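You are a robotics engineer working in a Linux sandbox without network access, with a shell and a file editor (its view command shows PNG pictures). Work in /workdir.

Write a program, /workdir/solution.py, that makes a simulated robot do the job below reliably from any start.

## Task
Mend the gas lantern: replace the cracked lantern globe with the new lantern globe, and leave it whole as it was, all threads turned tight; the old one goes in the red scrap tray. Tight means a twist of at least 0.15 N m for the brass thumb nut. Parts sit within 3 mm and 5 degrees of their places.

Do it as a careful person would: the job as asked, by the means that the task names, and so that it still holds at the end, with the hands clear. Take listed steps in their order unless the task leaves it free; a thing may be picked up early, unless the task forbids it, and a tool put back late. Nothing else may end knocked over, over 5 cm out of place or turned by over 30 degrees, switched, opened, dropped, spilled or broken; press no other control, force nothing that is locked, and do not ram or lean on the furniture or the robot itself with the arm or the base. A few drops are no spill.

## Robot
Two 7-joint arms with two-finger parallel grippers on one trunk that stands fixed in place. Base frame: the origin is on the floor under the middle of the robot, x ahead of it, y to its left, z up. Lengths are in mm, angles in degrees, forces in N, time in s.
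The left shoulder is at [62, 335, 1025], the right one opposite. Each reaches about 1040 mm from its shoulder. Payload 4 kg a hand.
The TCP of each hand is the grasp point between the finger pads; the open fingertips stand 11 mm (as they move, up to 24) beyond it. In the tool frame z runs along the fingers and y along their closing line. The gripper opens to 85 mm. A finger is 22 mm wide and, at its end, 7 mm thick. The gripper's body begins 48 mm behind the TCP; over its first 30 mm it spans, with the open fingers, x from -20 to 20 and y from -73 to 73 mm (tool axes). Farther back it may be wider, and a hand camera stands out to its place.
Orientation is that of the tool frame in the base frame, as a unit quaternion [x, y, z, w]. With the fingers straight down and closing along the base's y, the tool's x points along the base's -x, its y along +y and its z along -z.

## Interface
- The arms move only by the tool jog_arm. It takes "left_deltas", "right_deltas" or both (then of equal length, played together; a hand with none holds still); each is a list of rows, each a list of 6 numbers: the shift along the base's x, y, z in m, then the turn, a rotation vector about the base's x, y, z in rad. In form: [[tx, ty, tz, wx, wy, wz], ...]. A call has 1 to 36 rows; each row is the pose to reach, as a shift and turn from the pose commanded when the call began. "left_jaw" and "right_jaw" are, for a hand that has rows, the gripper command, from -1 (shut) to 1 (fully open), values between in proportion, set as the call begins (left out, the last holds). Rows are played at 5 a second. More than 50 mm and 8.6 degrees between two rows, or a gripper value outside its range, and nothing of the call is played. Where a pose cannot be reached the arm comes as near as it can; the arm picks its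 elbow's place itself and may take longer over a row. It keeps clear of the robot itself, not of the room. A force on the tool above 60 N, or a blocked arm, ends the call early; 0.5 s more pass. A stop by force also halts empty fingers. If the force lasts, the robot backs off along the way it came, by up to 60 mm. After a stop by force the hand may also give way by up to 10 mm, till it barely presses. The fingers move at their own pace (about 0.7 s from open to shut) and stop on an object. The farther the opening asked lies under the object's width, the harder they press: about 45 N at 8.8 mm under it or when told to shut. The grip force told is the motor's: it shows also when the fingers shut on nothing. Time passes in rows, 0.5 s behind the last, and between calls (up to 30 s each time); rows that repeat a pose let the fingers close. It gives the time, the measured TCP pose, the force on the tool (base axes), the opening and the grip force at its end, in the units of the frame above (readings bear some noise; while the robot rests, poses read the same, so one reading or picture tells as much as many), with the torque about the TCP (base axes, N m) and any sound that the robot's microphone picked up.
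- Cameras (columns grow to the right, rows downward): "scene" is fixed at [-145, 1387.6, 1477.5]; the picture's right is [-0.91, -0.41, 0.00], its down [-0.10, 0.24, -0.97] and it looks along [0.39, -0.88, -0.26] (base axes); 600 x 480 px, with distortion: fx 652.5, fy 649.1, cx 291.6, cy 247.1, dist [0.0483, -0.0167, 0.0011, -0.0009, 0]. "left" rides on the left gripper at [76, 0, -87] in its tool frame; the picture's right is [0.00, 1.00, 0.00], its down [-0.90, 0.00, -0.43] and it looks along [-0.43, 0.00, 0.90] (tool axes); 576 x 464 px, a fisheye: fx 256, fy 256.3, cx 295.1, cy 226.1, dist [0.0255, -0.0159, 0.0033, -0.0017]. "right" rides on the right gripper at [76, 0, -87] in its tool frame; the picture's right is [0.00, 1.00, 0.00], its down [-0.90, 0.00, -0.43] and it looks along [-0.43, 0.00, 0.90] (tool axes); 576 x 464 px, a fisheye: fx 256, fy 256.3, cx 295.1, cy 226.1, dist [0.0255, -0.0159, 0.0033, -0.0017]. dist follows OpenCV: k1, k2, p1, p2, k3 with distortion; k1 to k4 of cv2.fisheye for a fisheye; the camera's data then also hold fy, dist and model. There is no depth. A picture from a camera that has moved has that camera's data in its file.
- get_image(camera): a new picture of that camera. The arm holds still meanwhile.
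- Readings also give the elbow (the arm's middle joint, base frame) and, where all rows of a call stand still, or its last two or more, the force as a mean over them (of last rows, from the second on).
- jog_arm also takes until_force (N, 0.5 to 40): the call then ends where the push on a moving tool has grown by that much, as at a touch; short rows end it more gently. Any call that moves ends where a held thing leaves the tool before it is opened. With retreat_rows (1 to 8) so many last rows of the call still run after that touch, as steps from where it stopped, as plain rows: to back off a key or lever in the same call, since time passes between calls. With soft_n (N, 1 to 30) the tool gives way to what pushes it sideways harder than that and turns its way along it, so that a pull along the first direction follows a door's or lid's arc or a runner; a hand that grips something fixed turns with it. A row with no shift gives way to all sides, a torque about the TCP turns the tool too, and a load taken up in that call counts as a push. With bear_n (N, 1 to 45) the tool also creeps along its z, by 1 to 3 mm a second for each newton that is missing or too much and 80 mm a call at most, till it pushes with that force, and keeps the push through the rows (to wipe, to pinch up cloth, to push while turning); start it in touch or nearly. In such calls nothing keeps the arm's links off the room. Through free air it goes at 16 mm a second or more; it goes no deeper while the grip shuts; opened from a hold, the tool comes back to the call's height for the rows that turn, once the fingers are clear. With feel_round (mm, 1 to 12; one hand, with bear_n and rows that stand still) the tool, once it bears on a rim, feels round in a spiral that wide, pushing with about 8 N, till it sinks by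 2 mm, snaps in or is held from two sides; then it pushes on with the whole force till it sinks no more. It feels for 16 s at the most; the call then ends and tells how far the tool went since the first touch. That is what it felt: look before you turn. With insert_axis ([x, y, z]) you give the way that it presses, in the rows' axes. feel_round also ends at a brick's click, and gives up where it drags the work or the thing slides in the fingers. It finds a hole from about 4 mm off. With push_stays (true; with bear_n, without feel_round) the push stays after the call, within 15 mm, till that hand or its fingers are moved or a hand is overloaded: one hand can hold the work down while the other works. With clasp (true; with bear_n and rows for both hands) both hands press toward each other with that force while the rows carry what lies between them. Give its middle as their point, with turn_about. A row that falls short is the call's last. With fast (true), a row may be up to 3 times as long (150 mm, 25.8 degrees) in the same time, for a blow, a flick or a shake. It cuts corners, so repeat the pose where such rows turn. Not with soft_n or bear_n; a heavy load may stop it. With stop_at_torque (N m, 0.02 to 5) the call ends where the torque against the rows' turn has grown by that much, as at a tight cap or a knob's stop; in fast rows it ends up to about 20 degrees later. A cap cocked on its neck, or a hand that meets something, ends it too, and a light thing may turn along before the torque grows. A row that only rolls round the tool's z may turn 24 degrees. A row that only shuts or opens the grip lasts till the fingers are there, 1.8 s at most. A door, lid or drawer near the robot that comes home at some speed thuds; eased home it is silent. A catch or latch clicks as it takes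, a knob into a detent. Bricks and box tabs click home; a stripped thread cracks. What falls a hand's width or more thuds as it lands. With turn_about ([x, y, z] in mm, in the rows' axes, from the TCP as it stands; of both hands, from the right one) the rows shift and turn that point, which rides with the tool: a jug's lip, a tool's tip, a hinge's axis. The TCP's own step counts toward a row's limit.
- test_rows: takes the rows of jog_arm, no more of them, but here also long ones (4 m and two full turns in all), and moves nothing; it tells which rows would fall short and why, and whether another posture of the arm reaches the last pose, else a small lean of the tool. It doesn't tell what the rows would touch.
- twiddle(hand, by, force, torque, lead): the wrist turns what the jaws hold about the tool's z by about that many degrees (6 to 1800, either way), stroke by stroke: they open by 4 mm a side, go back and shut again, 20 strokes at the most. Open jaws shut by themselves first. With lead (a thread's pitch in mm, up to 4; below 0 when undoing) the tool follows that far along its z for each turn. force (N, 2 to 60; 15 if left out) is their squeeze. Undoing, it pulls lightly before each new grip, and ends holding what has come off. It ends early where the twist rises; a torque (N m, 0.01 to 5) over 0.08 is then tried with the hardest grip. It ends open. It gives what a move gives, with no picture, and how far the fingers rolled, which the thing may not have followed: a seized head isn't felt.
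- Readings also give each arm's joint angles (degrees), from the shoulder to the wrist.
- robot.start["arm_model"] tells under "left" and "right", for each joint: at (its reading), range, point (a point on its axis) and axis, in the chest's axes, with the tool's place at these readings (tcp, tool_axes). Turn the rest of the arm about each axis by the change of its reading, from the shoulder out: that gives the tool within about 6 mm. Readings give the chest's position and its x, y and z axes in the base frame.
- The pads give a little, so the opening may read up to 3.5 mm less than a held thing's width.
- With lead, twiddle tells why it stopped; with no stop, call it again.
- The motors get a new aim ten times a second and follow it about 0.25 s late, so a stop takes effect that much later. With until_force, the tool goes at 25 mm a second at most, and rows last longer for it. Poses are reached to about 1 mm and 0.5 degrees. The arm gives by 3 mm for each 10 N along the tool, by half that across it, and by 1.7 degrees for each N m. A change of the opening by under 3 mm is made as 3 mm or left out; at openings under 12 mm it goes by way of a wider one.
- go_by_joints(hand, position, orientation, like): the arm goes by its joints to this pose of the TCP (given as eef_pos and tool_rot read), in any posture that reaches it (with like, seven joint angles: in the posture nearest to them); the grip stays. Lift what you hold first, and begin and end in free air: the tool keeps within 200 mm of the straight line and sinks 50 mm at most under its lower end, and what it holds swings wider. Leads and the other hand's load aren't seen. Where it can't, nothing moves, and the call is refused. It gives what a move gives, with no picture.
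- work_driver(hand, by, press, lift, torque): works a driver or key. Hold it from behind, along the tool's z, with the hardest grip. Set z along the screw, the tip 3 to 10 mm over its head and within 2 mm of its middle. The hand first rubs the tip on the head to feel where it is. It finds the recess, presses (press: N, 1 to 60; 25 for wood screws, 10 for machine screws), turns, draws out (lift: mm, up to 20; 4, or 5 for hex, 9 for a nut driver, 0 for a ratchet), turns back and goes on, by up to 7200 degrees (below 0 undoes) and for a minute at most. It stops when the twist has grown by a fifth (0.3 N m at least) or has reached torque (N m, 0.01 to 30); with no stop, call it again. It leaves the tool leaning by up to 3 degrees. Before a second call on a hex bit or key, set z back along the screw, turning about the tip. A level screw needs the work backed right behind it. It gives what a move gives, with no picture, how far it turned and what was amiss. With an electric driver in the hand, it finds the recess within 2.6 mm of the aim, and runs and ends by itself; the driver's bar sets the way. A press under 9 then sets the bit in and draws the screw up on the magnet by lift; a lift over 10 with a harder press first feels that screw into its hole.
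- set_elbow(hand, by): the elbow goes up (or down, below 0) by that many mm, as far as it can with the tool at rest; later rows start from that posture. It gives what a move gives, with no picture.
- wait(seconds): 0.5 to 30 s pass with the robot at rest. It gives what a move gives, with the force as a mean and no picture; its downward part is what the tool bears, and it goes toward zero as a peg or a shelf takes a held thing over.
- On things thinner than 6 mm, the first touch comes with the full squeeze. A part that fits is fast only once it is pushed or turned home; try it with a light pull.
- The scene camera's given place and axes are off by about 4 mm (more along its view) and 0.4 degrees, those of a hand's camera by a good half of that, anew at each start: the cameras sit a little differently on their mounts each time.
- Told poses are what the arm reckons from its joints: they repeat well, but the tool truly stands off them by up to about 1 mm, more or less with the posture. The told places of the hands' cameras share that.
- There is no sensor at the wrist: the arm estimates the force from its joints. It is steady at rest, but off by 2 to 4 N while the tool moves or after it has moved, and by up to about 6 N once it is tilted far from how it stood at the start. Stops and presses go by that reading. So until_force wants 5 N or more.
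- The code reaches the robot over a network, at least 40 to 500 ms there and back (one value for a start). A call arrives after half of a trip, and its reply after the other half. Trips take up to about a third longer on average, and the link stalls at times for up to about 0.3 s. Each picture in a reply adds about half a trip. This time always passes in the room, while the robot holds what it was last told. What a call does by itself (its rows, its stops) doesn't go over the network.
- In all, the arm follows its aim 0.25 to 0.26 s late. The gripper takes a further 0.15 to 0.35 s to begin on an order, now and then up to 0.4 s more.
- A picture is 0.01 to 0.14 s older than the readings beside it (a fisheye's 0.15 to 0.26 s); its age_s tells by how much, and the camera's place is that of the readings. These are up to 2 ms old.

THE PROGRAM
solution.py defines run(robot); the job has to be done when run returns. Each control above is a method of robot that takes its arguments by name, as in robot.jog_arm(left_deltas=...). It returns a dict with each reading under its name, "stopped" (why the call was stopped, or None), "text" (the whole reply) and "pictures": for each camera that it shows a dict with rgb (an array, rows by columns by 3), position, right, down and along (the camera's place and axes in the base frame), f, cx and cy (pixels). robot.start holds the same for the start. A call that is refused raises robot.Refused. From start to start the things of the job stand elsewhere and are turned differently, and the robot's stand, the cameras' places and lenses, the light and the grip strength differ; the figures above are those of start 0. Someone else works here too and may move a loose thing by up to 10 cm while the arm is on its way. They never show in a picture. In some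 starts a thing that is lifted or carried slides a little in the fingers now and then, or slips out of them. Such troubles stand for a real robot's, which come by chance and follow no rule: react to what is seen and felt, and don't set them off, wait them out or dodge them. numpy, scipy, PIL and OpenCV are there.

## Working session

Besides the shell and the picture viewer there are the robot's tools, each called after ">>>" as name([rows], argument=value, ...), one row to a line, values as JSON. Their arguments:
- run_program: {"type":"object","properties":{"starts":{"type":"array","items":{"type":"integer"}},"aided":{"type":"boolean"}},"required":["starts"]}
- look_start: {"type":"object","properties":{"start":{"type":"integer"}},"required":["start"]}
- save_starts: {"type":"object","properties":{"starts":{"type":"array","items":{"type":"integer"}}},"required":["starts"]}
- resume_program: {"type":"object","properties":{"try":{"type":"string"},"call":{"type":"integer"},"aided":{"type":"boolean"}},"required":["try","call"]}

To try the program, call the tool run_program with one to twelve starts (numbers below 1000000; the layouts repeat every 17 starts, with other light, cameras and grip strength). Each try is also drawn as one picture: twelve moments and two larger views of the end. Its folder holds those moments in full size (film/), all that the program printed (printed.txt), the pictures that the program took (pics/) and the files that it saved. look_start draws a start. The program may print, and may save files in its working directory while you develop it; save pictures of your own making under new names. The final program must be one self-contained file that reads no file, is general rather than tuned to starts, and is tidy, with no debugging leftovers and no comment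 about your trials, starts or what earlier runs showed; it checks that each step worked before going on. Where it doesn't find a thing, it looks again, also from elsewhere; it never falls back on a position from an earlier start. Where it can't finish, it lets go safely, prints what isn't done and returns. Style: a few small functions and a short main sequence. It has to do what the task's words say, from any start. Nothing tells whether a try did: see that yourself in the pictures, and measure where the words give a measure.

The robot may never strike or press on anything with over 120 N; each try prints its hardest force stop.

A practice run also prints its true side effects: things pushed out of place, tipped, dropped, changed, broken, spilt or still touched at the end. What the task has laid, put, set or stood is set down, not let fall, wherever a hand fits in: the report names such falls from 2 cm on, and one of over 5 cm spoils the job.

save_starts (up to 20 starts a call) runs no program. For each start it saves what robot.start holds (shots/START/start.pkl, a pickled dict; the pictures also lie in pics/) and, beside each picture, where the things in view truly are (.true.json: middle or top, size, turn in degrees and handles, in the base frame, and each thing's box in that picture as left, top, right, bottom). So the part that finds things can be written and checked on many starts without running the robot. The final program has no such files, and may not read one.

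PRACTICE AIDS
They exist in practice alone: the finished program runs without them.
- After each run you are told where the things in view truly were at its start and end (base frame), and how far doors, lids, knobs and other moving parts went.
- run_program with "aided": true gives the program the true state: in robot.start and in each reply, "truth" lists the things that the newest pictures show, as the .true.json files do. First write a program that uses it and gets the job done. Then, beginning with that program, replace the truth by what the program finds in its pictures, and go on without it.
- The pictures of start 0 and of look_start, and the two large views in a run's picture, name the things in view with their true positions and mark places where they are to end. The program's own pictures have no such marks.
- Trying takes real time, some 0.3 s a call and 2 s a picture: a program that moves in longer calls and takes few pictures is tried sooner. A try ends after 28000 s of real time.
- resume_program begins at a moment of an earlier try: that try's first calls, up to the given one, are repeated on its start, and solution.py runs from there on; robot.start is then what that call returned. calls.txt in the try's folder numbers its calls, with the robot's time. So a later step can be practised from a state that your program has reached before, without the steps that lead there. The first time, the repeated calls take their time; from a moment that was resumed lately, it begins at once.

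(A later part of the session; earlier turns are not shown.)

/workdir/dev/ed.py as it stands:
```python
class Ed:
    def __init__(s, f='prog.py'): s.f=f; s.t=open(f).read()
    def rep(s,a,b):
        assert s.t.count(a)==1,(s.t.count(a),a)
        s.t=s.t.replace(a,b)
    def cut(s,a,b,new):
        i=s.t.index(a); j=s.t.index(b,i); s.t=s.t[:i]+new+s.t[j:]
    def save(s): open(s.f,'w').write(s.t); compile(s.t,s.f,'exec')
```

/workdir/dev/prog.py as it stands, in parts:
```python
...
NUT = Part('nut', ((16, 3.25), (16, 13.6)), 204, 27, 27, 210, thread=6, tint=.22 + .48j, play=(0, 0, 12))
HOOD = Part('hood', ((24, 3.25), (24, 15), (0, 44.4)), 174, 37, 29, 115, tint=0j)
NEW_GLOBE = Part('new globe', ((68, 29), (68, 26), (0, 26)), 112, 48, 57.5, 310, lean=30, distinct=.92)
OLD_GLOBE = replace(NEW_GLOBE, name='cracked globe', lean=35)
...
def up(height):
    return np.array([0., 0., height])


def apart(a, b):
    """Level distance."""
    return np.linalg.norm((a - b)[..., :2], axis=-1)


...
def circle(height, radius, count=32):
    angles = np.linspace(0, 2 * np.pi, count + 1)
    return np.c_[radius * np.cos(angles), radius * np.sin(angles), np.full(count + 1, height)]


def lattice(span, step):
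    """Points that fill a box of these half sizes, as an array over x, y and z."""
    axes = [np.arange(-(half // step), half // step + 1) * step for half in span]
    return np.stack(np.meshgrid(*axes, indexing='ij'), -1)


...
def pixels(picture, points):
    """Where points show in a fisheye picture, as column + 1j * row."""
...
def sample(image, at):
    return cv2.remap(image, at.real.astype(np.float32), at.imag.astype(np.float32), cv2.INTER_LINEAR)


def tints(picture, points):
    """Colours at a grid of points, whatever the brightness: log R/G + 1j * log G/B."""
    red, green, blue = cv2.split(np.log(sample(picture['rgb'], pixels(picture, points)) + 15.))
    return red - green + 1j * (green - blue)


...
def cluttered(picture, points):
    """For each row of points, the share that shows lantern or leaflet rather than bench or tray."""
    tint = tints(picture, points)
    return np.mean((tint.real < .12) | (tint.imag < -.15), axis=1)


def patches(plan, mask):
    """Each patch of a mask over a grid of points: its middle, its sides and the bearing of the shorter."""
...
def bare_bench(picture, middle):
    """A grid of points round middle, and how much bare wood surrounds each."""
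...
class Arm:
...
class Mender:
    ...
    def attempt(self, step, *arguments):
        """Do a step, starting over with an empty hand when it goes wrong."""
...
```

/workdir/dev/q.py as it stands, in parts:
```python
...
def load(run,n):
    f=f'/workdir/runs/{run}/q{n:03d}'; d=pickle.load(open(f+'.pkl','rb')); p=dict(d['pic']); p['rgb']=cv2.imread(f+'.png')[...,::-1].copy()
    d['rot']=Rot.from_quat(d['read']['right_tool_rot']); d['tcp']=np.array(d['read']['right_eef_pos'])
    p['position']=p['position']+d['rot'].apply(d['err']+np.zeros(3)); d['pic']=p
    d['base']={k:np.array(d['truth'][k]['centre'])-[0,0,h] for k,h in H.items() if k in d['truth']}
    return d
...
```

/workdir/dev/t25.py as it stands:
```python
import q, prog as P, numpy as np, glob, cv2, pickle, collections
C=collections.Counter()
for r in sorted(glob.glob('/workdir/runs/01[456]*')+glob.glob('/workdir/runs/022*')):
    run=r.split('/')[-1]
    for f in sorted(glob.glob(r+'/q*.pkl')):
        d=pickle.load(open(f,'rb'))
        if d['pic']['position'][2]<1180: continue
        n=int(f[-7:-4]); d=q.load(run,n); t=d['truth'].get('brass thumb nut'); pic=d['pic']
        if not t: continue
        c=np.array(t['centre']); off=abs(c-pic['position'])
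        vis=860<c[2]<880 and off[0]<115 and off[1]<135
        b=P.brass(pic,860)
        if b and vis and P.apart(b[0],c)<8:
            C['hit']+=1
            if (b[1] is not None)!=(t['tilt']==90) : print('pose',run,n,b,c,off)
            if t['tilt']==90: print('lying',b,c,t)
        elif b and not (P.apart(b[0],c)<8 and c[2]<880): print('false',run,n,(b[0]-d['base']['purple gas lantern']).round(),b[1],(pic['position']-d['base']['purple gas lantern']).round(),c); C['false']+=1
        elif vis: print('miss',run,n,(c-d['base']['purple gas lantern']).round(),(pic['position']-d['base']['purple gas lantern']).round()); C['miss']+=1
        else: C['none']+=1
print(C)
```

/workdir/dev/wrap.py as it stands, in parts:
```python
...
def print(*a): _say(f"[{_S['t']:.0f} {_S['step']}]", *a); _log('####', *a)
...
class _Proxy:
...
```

```bash
cd /workdir/dev; cat > t26.py <<'E'
import q, prog as P, numpy as np, glob, cv2, pickle, collections
F=collections.defaultdict(list)
for r in sorted(glob.glob('/workdir/runs/01[456]*')+glob.glob('/workdir/runs/022*')):
    run=r.split('/')[-1]
    for f in sorted(glob.glob(r+'/q*.pkl')):
        d=pickle.load(open(f,'rb'))
        if d['pic']['position'][2]<1180: continue
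        n=int(f[-7:-4]); d=q.load(run,n); t=d['truth'].get('brass thumb nut'); pic=d['pic']
        if not t: continue
        c=np.array(t['centre'])
        plan=np.array([*pic['position'][:2],873])+P.lattice((130,150,0),1)[:,:,0]; tint=P.tints(pic,plan)
        sh=lambda p: np.log(P.sample(pic['rgb'],P.pixels(pic,p))[...,1]+15.)
        w=np.median(tint.imag[tint.real>=np.median(tint.real)])
        for m,(a,b),ax in P.patches(plan,tint.imag>w+.11):
            if a>12 and 23<b<35 and P.cluttered(pic,m+P.circle(-13,24)[None])<.6:
                ring=m+P.circle(0,6)[None]; tt=P.tints(pic,ring)
                k='false' if P.apart(m,c)>8 or c[2]>880 else 'lying' if t['tilt']==90 else 'flat'
                F[k].append([np.median(abs(tt-P.NUT.tint)),np.median(tt.real),np.median(sh(ring))-np.median(sh(m+P.circle(-13,24)[None])),w,a/b])
for k,v in F.items(): print(k,len(v)); print(np.percentile(v,[0,5,25,50,75,95,100],axis=0).T)
v=np.array(F['false']); print(v[(v[:,0]<.25)&(v[:,2]>-.1)])
E
python t26.py
```

```text
flat 166
[[0.03 0.04 0.08 0.09 0.11 0.13 0.14]
 [0.09 0.1  0.12 0.13 0.14 0.18 0.2 ]
 [0.23 0.43 0.55 0.61 0.65 0.76 0.78]
 [0.15 0.19 0.26 0.27 0.28 0.3  0.31]
 [0.69 0.86 0.9  0.94 0.97 1.   1.  ]]
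false 117
[[ 0.13  0.14  0.16  0.22  0.26  0.39  0.4 ]
 [ 0.1   0.11  0.27  0.37  0.47  0.56  0.58]
 [-0.69 -0.32 -0.15 -0.02  0.05  0.6   0.68]
 [ 0.09  0.13  0.18  0.23  0.26  0.28  0.29]
 [ 0.42  0.46  0.54  0.67  0.84  0.97  1.  ]]
lying 19
[[ 0.08  0.08  0.09  0.09  0.09  0.09  0.09]
 [ 0.15  0.16  0.17  0.17  0.18  0.21  0.22]
 [-0.02  0.03  0.2   0.25  0.31  0.36  0.45]
 [ 0.26  0.26  0.26  0.26  0.26  0.27  0.27]
 [ 0.67  0.69  0.69  0.72  0.76  0.79  0.79]]
[[ 0.24  0.3   0.01  0.14  0.62]
 [ 0.24  0.3   0.02  0.14  0.7 ]
 [ 0.15  0.25  0.01  0.22  0.53]
 [ 0.13  0.11  0.57  0.23  0.59]
 [ 0.14  0.11  0.61  0.23  0.55]
 [ 0.13  0.11  0.68  0.22  0.67]
 [ 0.15  0.11  0.63  0.24  0.54]
 [ 0.14  0.11  0.58  0.24  0.52]
 [ 0.14  0.11  0.62  0.24  0.54]
 [ 0.13  0.11  0.6   0.24  0.64]
 [ 0.15  0.11  0.62  0.24  0.5 ]
 [ 0.14  0.1   0.57  0.24  0.5 ]
 [ 0.14  0.11  0.66  0.24  0.54]
 [ 0.21  0.31  0.56  0.16  0.94]
 [ 0.19  0.3   0.05  0.18  0.87]
 [ 0.19  0.29 -0.05  0.19  0.42]
 [ 0.19  0.27  0.13  0.19  0.83]
 [ 0.24  0.46 -0.02  0.27  0.91]
 [ 0.14  0.31  0.06  0.27  0.44]
 [ 0.22  0.28  0.04  0.16  0.55]
 [ 0.17  0.27  0.08  0.2   0.77]
 [ 0.15  0.24  0.01  0.22  0.42]
 [ 0.14  0.3   0.03  0.24  0.68]
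 [ 0.15  0.29  0.    0.23  0.7 ]
 [ 0.23  0.25  0.03  0.14  0.67]
 [ 0.23  0.27 -0.02  0.14  0.71]
 [ 0.24  0.26  0.06  0.14  0.55]
 [ 0.18  0.27 -0.09  0.2   0.52]
 [ 0.19  0.28  0.08  0.19  0.64]
 [ 0.14  0.3   0.35  0.24  0.78]
 [ 0.19  0.26  0.14  0.18  0.54]
 [ 0.22  0.29  0.04  0.15  0.62]
 [ 0.22  0.29  0.05  0.15  0.86]
 [ 0.15  0.3   0.36  0.24  0.92]
 [ 0.14  0.3   0.34  0.24  0.96]
 [ 0.21  0.39  0.    0.25  0.97]
 [ 0.17  0.3   0.18  0.2   0.85]
 [ 0.21  0.4  -0.05  0.25  0.94]
 [ 0.2   0.38 -0.04  0.25  0.5 ]
 [ 0.2   0.37 -0.03  0.26  0.75]
 [ 0.15  0.29  0.02  0.23  0.63]
 [ 0.19  0.37 -0.03  0.26  0.72]
 [ 0.21  0.3  -0.01  0.17  0.84]
 [ 0.21  0.29  0.16  0.17  0.58]
 [ 0.14  0.3   0.36  0.23  0.79]
 [ 0.14  0.29  0.05  0.24  0.46]
 [ 0.21  0.41 -0.05  0.28  0.94]
 [ 0.21  0.41 -0.05  0.28  0.6 ]
 [ 0.2   0.32  0.05  0.18  0.97]
 [ 0.15  0.3   0.01  0.24  0.48]
 [ 0.14  0.3   0.05  0.24  0.58]
 [ 0.2   0.39  0.05  0.26  0.49]
 [ 0.15  0.27  0.    0.21  0.48]
 [ 0.16  0.27  0.05  0.21  0.74]
 [ 0.16  0.27  0.05  0.21  0.62]
 [ 0.17  0.27  0.06  0.21  0.48]
 [ 0.16  0.26  0.    0.22  0.49]
 [ 0.16  0.26  0.04  0.22  0.81]
 [ 0.15  0.26  0.08  0.23  0.79]
 [ 0.19  0.35 -0.01  0.26  0.81]
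 [ 0.21  0.41 -0.03  0.28  0.78]
 [ 0.21  0.41 -0.03  0.28  0.82]
 [ 0.22  0.31  0.06  0.17  0.64]
 [ 0.22  0.43 -0.03  0.28  0.78]
 [ 0.24  0.32  0.06  0.16  0.47]
 [ 0.2   0.27  0.18  0.16  0.65]
 [ 0.23  0.45 -0.05  0.27  0.89]
 [ 0.24  0.26  0.11  0.13  0.77]
 [ 0.22  0.43  0.    0.27  0.88]]
```

```bash
cd /workdir/dev; python - <<'E'
from ed import Ed
e=Ed()
e.cut("    tint = tints(picture, plan)\n    yellow","def bare_bench(",'''    tint = tints(picture, plan)
    wood = np.median(tint.imag[tint.real >= np.median(tint.real)])
    for middle, (short, long), axis in patches(plan, tint.imag > wood + .11):
        top = tints(picture, middle + circle(0, 6)[None])
        yellow = np.median(top.real) < .24 and np.median(top.imag) > wood + .15
        if yellow and short > 12 and 23 < long < 35 and cluttered(picture, middle + circle(-13, 24)[None]) < .6:
            return middle - up(13), axis if short < .8 * long else None


''')
e.save()
E
python t25.py | grep -v lying | cut -c1-170 | tail -40; cd ..; cat > dev/exp5.py <<'E'

def run(robot):
    p = _Proxy(robot); m = Mender.__new__(Mender); _S['m'] = m
    m.robot = p; m.left, m.right = Arm(p, 'left'), Arm(p, 'right'); m.camera_error = np.array(CAM); m.in_hand = np.zeros(3); m.blocked = []
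    m.lantern = np.array(LANTERN); m.tray = np.array(TRAY); m.places = {part: m.lantern + up(part.seat) for part in (NUT, HOOD, OLD_GLOBE)}
    m.places[NEW_GLOBE] = np.array(GLOBE); m.right.lost = NUT
    _spot = Mender.spot_nut
    def spot(s):
        r = _spot(s); t = _T['brass thumb nut']; print('spot', r[0] - s.lantern, r[1], 'true', np.array(t['centre']) - s.lantern, t['tilt'], t['yaw']); return r
    Mender.spot_nut = spot
    m.attempt(m.take_off_nut)
E
(cat dev/prog.py dev/wrap.py; echo 'CAM,LANTERN,TRAY,GLOBE=[-2,2.8,3.1],[505.,-50,859.4],[600.,125,864],[504.,-357,859.4]'; cat dev/exp5.py) > solution.py
```

```text
false 015_start17 22 [  64. -141.    0.] -90.0 [  2.   0. 361.] [ 570. -150.  868.]
pose 015_start17 26 (array([ 572.26, -152.26,  860.  ]), -11.309932708740234) [ 570. -150.  868.] [ 21.16 134.88 350.82]
false 015_start17 27 [  64. -140.    0.] -90.0 [  3.   2. 359.] [ 570. -150.  868.]
false 015_start17 37 [  66. -139.   -0.] -90.0 [  1.   1. 397.] [ 570. -150.  868.]
false 015_start17 40 [  61. -140.   -0.] -90.0 [  3.   3. 359.] [ 570. -150.  868.]
false 015_start17 44 [  63. -140.   -0.] -90.0 [  2.   3. 359.] [ 570. -150.  868.]
false 015_start17 46 [  60. -140.    0.] -90.0 [  0.   2. 360.] [ 570. -150.  868.]
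false 015_start17 47 [  63. -141.    0.] -90.0 [  3.   0. 361.] [ 570. -150.  868.]
false 015_start17 48 [  63. -140.    0.] -90.0 [  2.   3. 360.] [ 570. -150.  868.]
false 015_start17 49 [  62. -140.    0.] -90.0 [  2.   3. 360.] [ 570. -150.  868.]
false 015_start17 50 [  62. -141.    0.] -90.0 [  3.   2. 359.] [ 570. -150.  868.]
miss 015_start18 39 [ -65. -130.    8.] [ -0.  -0. 393.]
miss 015_start18 45 [ -65. -130.    8.] [ -0.  -0. 356.]
miss 015_start19 37 [ -76. -123.    8.] [ -1.  -2. 396.]
miss 015_start19 46 [ -76. -123.    8.] [ -1.  -1. 359.]
miss 015_start22 40 [ -72. -130.    8.] [  0.   0. 392.]
miss 015_start22 46 [ -72. -130.    8.] [ -2.  -1. 356.]
Counter({'none': 915, 'hit': 148, 'false': 10, 'miss': 6})
```

>>> resume_program(try="runs/022_start13", call=143, aided=true)

```text
start 13: the program crashed; ended at 317 s after 19 calls; force stops 0; side effects: gl nut is still touched; picture: runs/024_start13/film.png
truly, at the start (base frame, mm): new lantern globe middle [497.0, -207.0, 894.0], turned -3.0 degrees; lantern hood middle [505.0, -50.0, 1046.0], turned -90.0 degrees; brass thumb nut middle [505.0, -50.0, 1066.0], turned -90.0 degrees; cracked lantern globe middle [505.0, -50.0, 1006.0], turned -90.0 degrees; red scrap tray top [600.0, 125.0, 864.0], turned -91.0 degrees; purple gas lantern middle [505.0, -50.0, 964.0], turned -90.0 degrees; red scrap tray middle [600.0, 125.0, 872.0], turned -91.0 degrees; lantern leaflet middle [694.0, -180.0, 993.0], turned -90.0 degrees
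truly, at the end (base frame, mm): new lantern globe middle [504.0, -357.0, 894.0], turned -3.0 degrees; lantern hood middle [506.0, -50.0, 1046.0], turned -90.0 degrees; brass thumb nut middle [512.0, -251.0, 890.0], turned 60.0 degrees; cracked lantern globe middle [506.0, -50.0, 1006.0], turned -90.0 degrees; red scrap tray top [600.0, 125.0, 864.0], turned -91.0 degrees; lantern leaflet middle [701.0, -179.0, 993.0], turned -90.0 degrees; purple gas lantern middle [506.0, -50.0, 964.0], turned -90.0 degrees; roti press handle middle [840.0, -140.0, 1017.0], turned to -0.0 degrees (shut 0.0, open 80.0); pressure lamp middle [467.0, -651.0, 1051.0], turned 0.0 degrees; red scrap tray middle [600.0, 125.0, 872.0], turned -91.0 degrees; pressure lamp air pump middle [555.0, -645.0, 1024.0], slid to -0.0 (shut 0.0, open 35.0); green lime middle [769.0, 61.0, 880.0], turned 108.0 degrees; green lime middle [749.0, 116.0, 880.0], turned 108.0 degrees
truly, parts that move: roti press handle turns from 0 (shut) to 80 (open) degrees: -0 at the start, -0 to -0 on the way, -0 at the end; pressure lamp air pump slides from 0 (shut) to 35 (open) mm: -0 at the start, -0 to -0 on the way, -0 at the end; pressure lamp spark button slides from 0 (shut) to 4 (open) mm: -0 at the start, -0 to -0 on the way, -0 at the end; pressure lamp fuel valve turns from 0 (shut) to 120 (open) degrees: 0 at the start, 0 to 0 on the way, 0 at the end
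[296 take_off_nut ] spot [ 80.2 -81.4   0. ] 0.0 true [ 81.4 -83.   13.6] 90 93.0
Traceback (most recent call last):
  File "solution.py", line 839, in run
    m.attempt(m.take_off_nut)
    ~~~~~~~~~^^^^^^^^^^^^^^^^
  File "solution.py", line 811, in attempt
    return _attempt(s, logged, *a)
  File "solution.py", line 312, in attempt
    step(*arguments)
    ~~~~^^^^^^^^^^^^
  File "solution.py", line 807, in logged
    try: step(*a)
         ~~~~^^^^
  File "solution.py", line 712, in take_off_nut
    if self.nut_on_rod():
       ~~~~~~~~~~~~~~~^^
  File "solution.py", line 707, in nut_on_rod
    self.stand_up_nut()
    ~~~~~~~~~~~~~~~~~^^
  File "solution.py", line 694, in stand_up_nut
    self.shift_nut(place, goal, slanted, slanted)
    ~~~~~~~~~~~~~~^^^^^^^^^^^^^^^^^^^^^^^^^^^^^^^
  File "solution.py", line 682, in shift_nut
    self.lower(goal)
    ~~~~~~~~~~^^^^^^
  File "solution.py", line 821, in lower
    name = s.right.load.name; r = _lower(s, place); _log('    lower', name, place - s.lantern, f'{r:.1f} signed {s.right.position[2] - s.tcp_for(place)[2]:.1f}')
           ^^^^^^^^^^^^^^^^^
AttributeError: 'NoneType' object has no attribute 'name'
```

```bash
cd /workdir; sed -i "s/name = s.right.load.name; r = _lower/name = s.right.load.name if s.right.load else 'loose nut'; r = _lower/" dev/wrap.py; (cat dev/prog.py dev/wrap.py; echo 'CAM,LANTERN,TRAY,GLOBE=[-2,2.8,3.1],[505.,-50,859.4],[600.,125,864],[504.,-357,859.4]'; cat dev/exp5.py) > solution.py
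```

```text
(no output)
```

>>> resume_program(try="runs/022_start13", call=143, aided=true)

```text
start 13: the program ran to its end; ended at 693 s after 215 calls; force stops 0; side effects: none; picture: runs/025_start13/film.png
truly, at the start (base frame, mm): new lantern globe middle [497.0, -207.0, 894.0], turned -3.0 degrees; lantern hood middle [505.0, -50.0, 1046.0], turned -90.0 degrees; brass thumb nut middle [505.0, -50.0, 1066.0], turned -90.0 degrees; cracked lantern globe middle [505.0, -50.0, 1006.0], turned -90.0 degrees; red scrap tray top [600.0, 125.0, 864.0], turned -91.0 degrees; purple gas lantern middle [505.0, -50.0, 964.0], turned -90.0 degrees; red scrap tray middle [600.0, 125.0, 872.0], turned -91.0 degrees; lantern leaflet middle [694.0, -180.0, 993.0], turned -90.0 degrees
truly, at the end (base frame, mm): new lantern globe middle [504.0, -361.0, 894.0], turned -3.0 degrees; lantern hood middle [506.0, -50.0, 1046.0], turned -90.0 degrees; brass thumb nut middle [597.0, -118.0, 873.0], turned -90.0 degrees; cracked lantern globe middle [506.0, -50.0, 1006.0], turned -90.0 degrees; red scrap tray top [600.0, 125.0, 864.0], turned -91.0 degrees; purple gas lantern middle [506.0, -50.0, 964.0], turned -90.0 degrees; lantern leaflet middle [702.0, -177.0, 993.0], turned -90.0 degrees; roti press handle middle [840.0, -140.0, 1017.0], turned to -0.0 degrees (shut 0.0, open 80.0); red scrap tray middle [600.0, 125.0, 872.0], turned -91.0 degrees; green lime middle [769.0, 61.0, 880.0], turned 108.0 degrees; green lime middle [749.0, 116.0, 880.0], turned 108.0 degrees; green lime middle [769.0, 171.0, 880.0], turned 108.0 degrees
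truly, parts that move: roti press handle turns from 0 (shut) to 80 (open) degrees: -0 at the start, -0 to -0 on the way, -0 at the end; pressure lamp air pump slides from 0 (shut) to 35 (open) mm: -0 at the start, -0 to -0 on the way, -0 at the end; pressure lamp spark button slides from 0 (shut) to 4 (open) mm: -0 at the start, -0 to -0 on the way, -0 at the end
[296 take_off_nut ] spot [ 81.3 -82.    0. ] 0.0 true [ 81.5 -82.9  13.6] 90 93.0
[314 take_off_nut ] Mishap: the right arm was stopped.
[324 take_off_nut ] spot [ 87.4 -73.    0. ] 0.0 true [ 88.6 -75.9  13.6] 90 93.0
[341 take_off_nut ] Mishap: the right arm was stopped.
[353 take_off_nut ] spot [ 88.8 -67.4   0. ] 0.0 true [ 90.6 -68.1  13.6] 90 91.0
[387 take_off_nut ] spot [ 89.4 -65.3   0. ] 0.0 true [ 91.6 -66.1  13.6] 90 90.0
[418 take_off_nut ] spot [ 88.6 -76.4   0. ] 3.8140792846679688 true [ 90.6 -77.1  13.6] 90 83.0
[435 take_off_nut ] Mishap: the right arm was stopped.
[447 take_off_nut ] spot [ 89.7 -70.3   0. ] 0.0 true [ 91.6 -71.1  13.6] 90 90.0
[481 take_off_nut ] spot [ 89.1 -82.1   0. ] 0.0 true [ 89.6 -82.1  13.6] 90 -100.0
[514 take_off_nut ] spot [ 89.3 -74.9   0. ] 0.0 true [ 91.6 -75.1  13.6] 90 -90.0
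[532 take_off_nut ] Mishap: the right arm was stopped.
[544 take_off_nut ] spot [ 90.9 -72.    0. ] 0.0 true [ 92.3 -72.4  13.6] 90 -90.0
[562 take_off_nut ] Mishap: the right arm was stopped.
[574 take_off_nut ] spot [ 88.9 -67.4   0. ] 0.0 true [ 91.3 -67.9  13.6] 90 -90.0
[608 take_off_nut ] spot [ 91.2 -64.8   0. ] 0.0 true [ 91.3 -66.9  13.6] 90 -90.0
[641 take_off_nut ] spot [ 89.8 -77.1   0. ] 0.0 true [ 91.3 -77.9  13.6] 90 -93.0
[675 take_off_nut ] spot [ 89.8 -72.5   0. ] 0.0 true [ 91.3 -73.9  13.6] 90 -90.0
[693 take_off_nut ] Mishap: the right arm was stopped.
```

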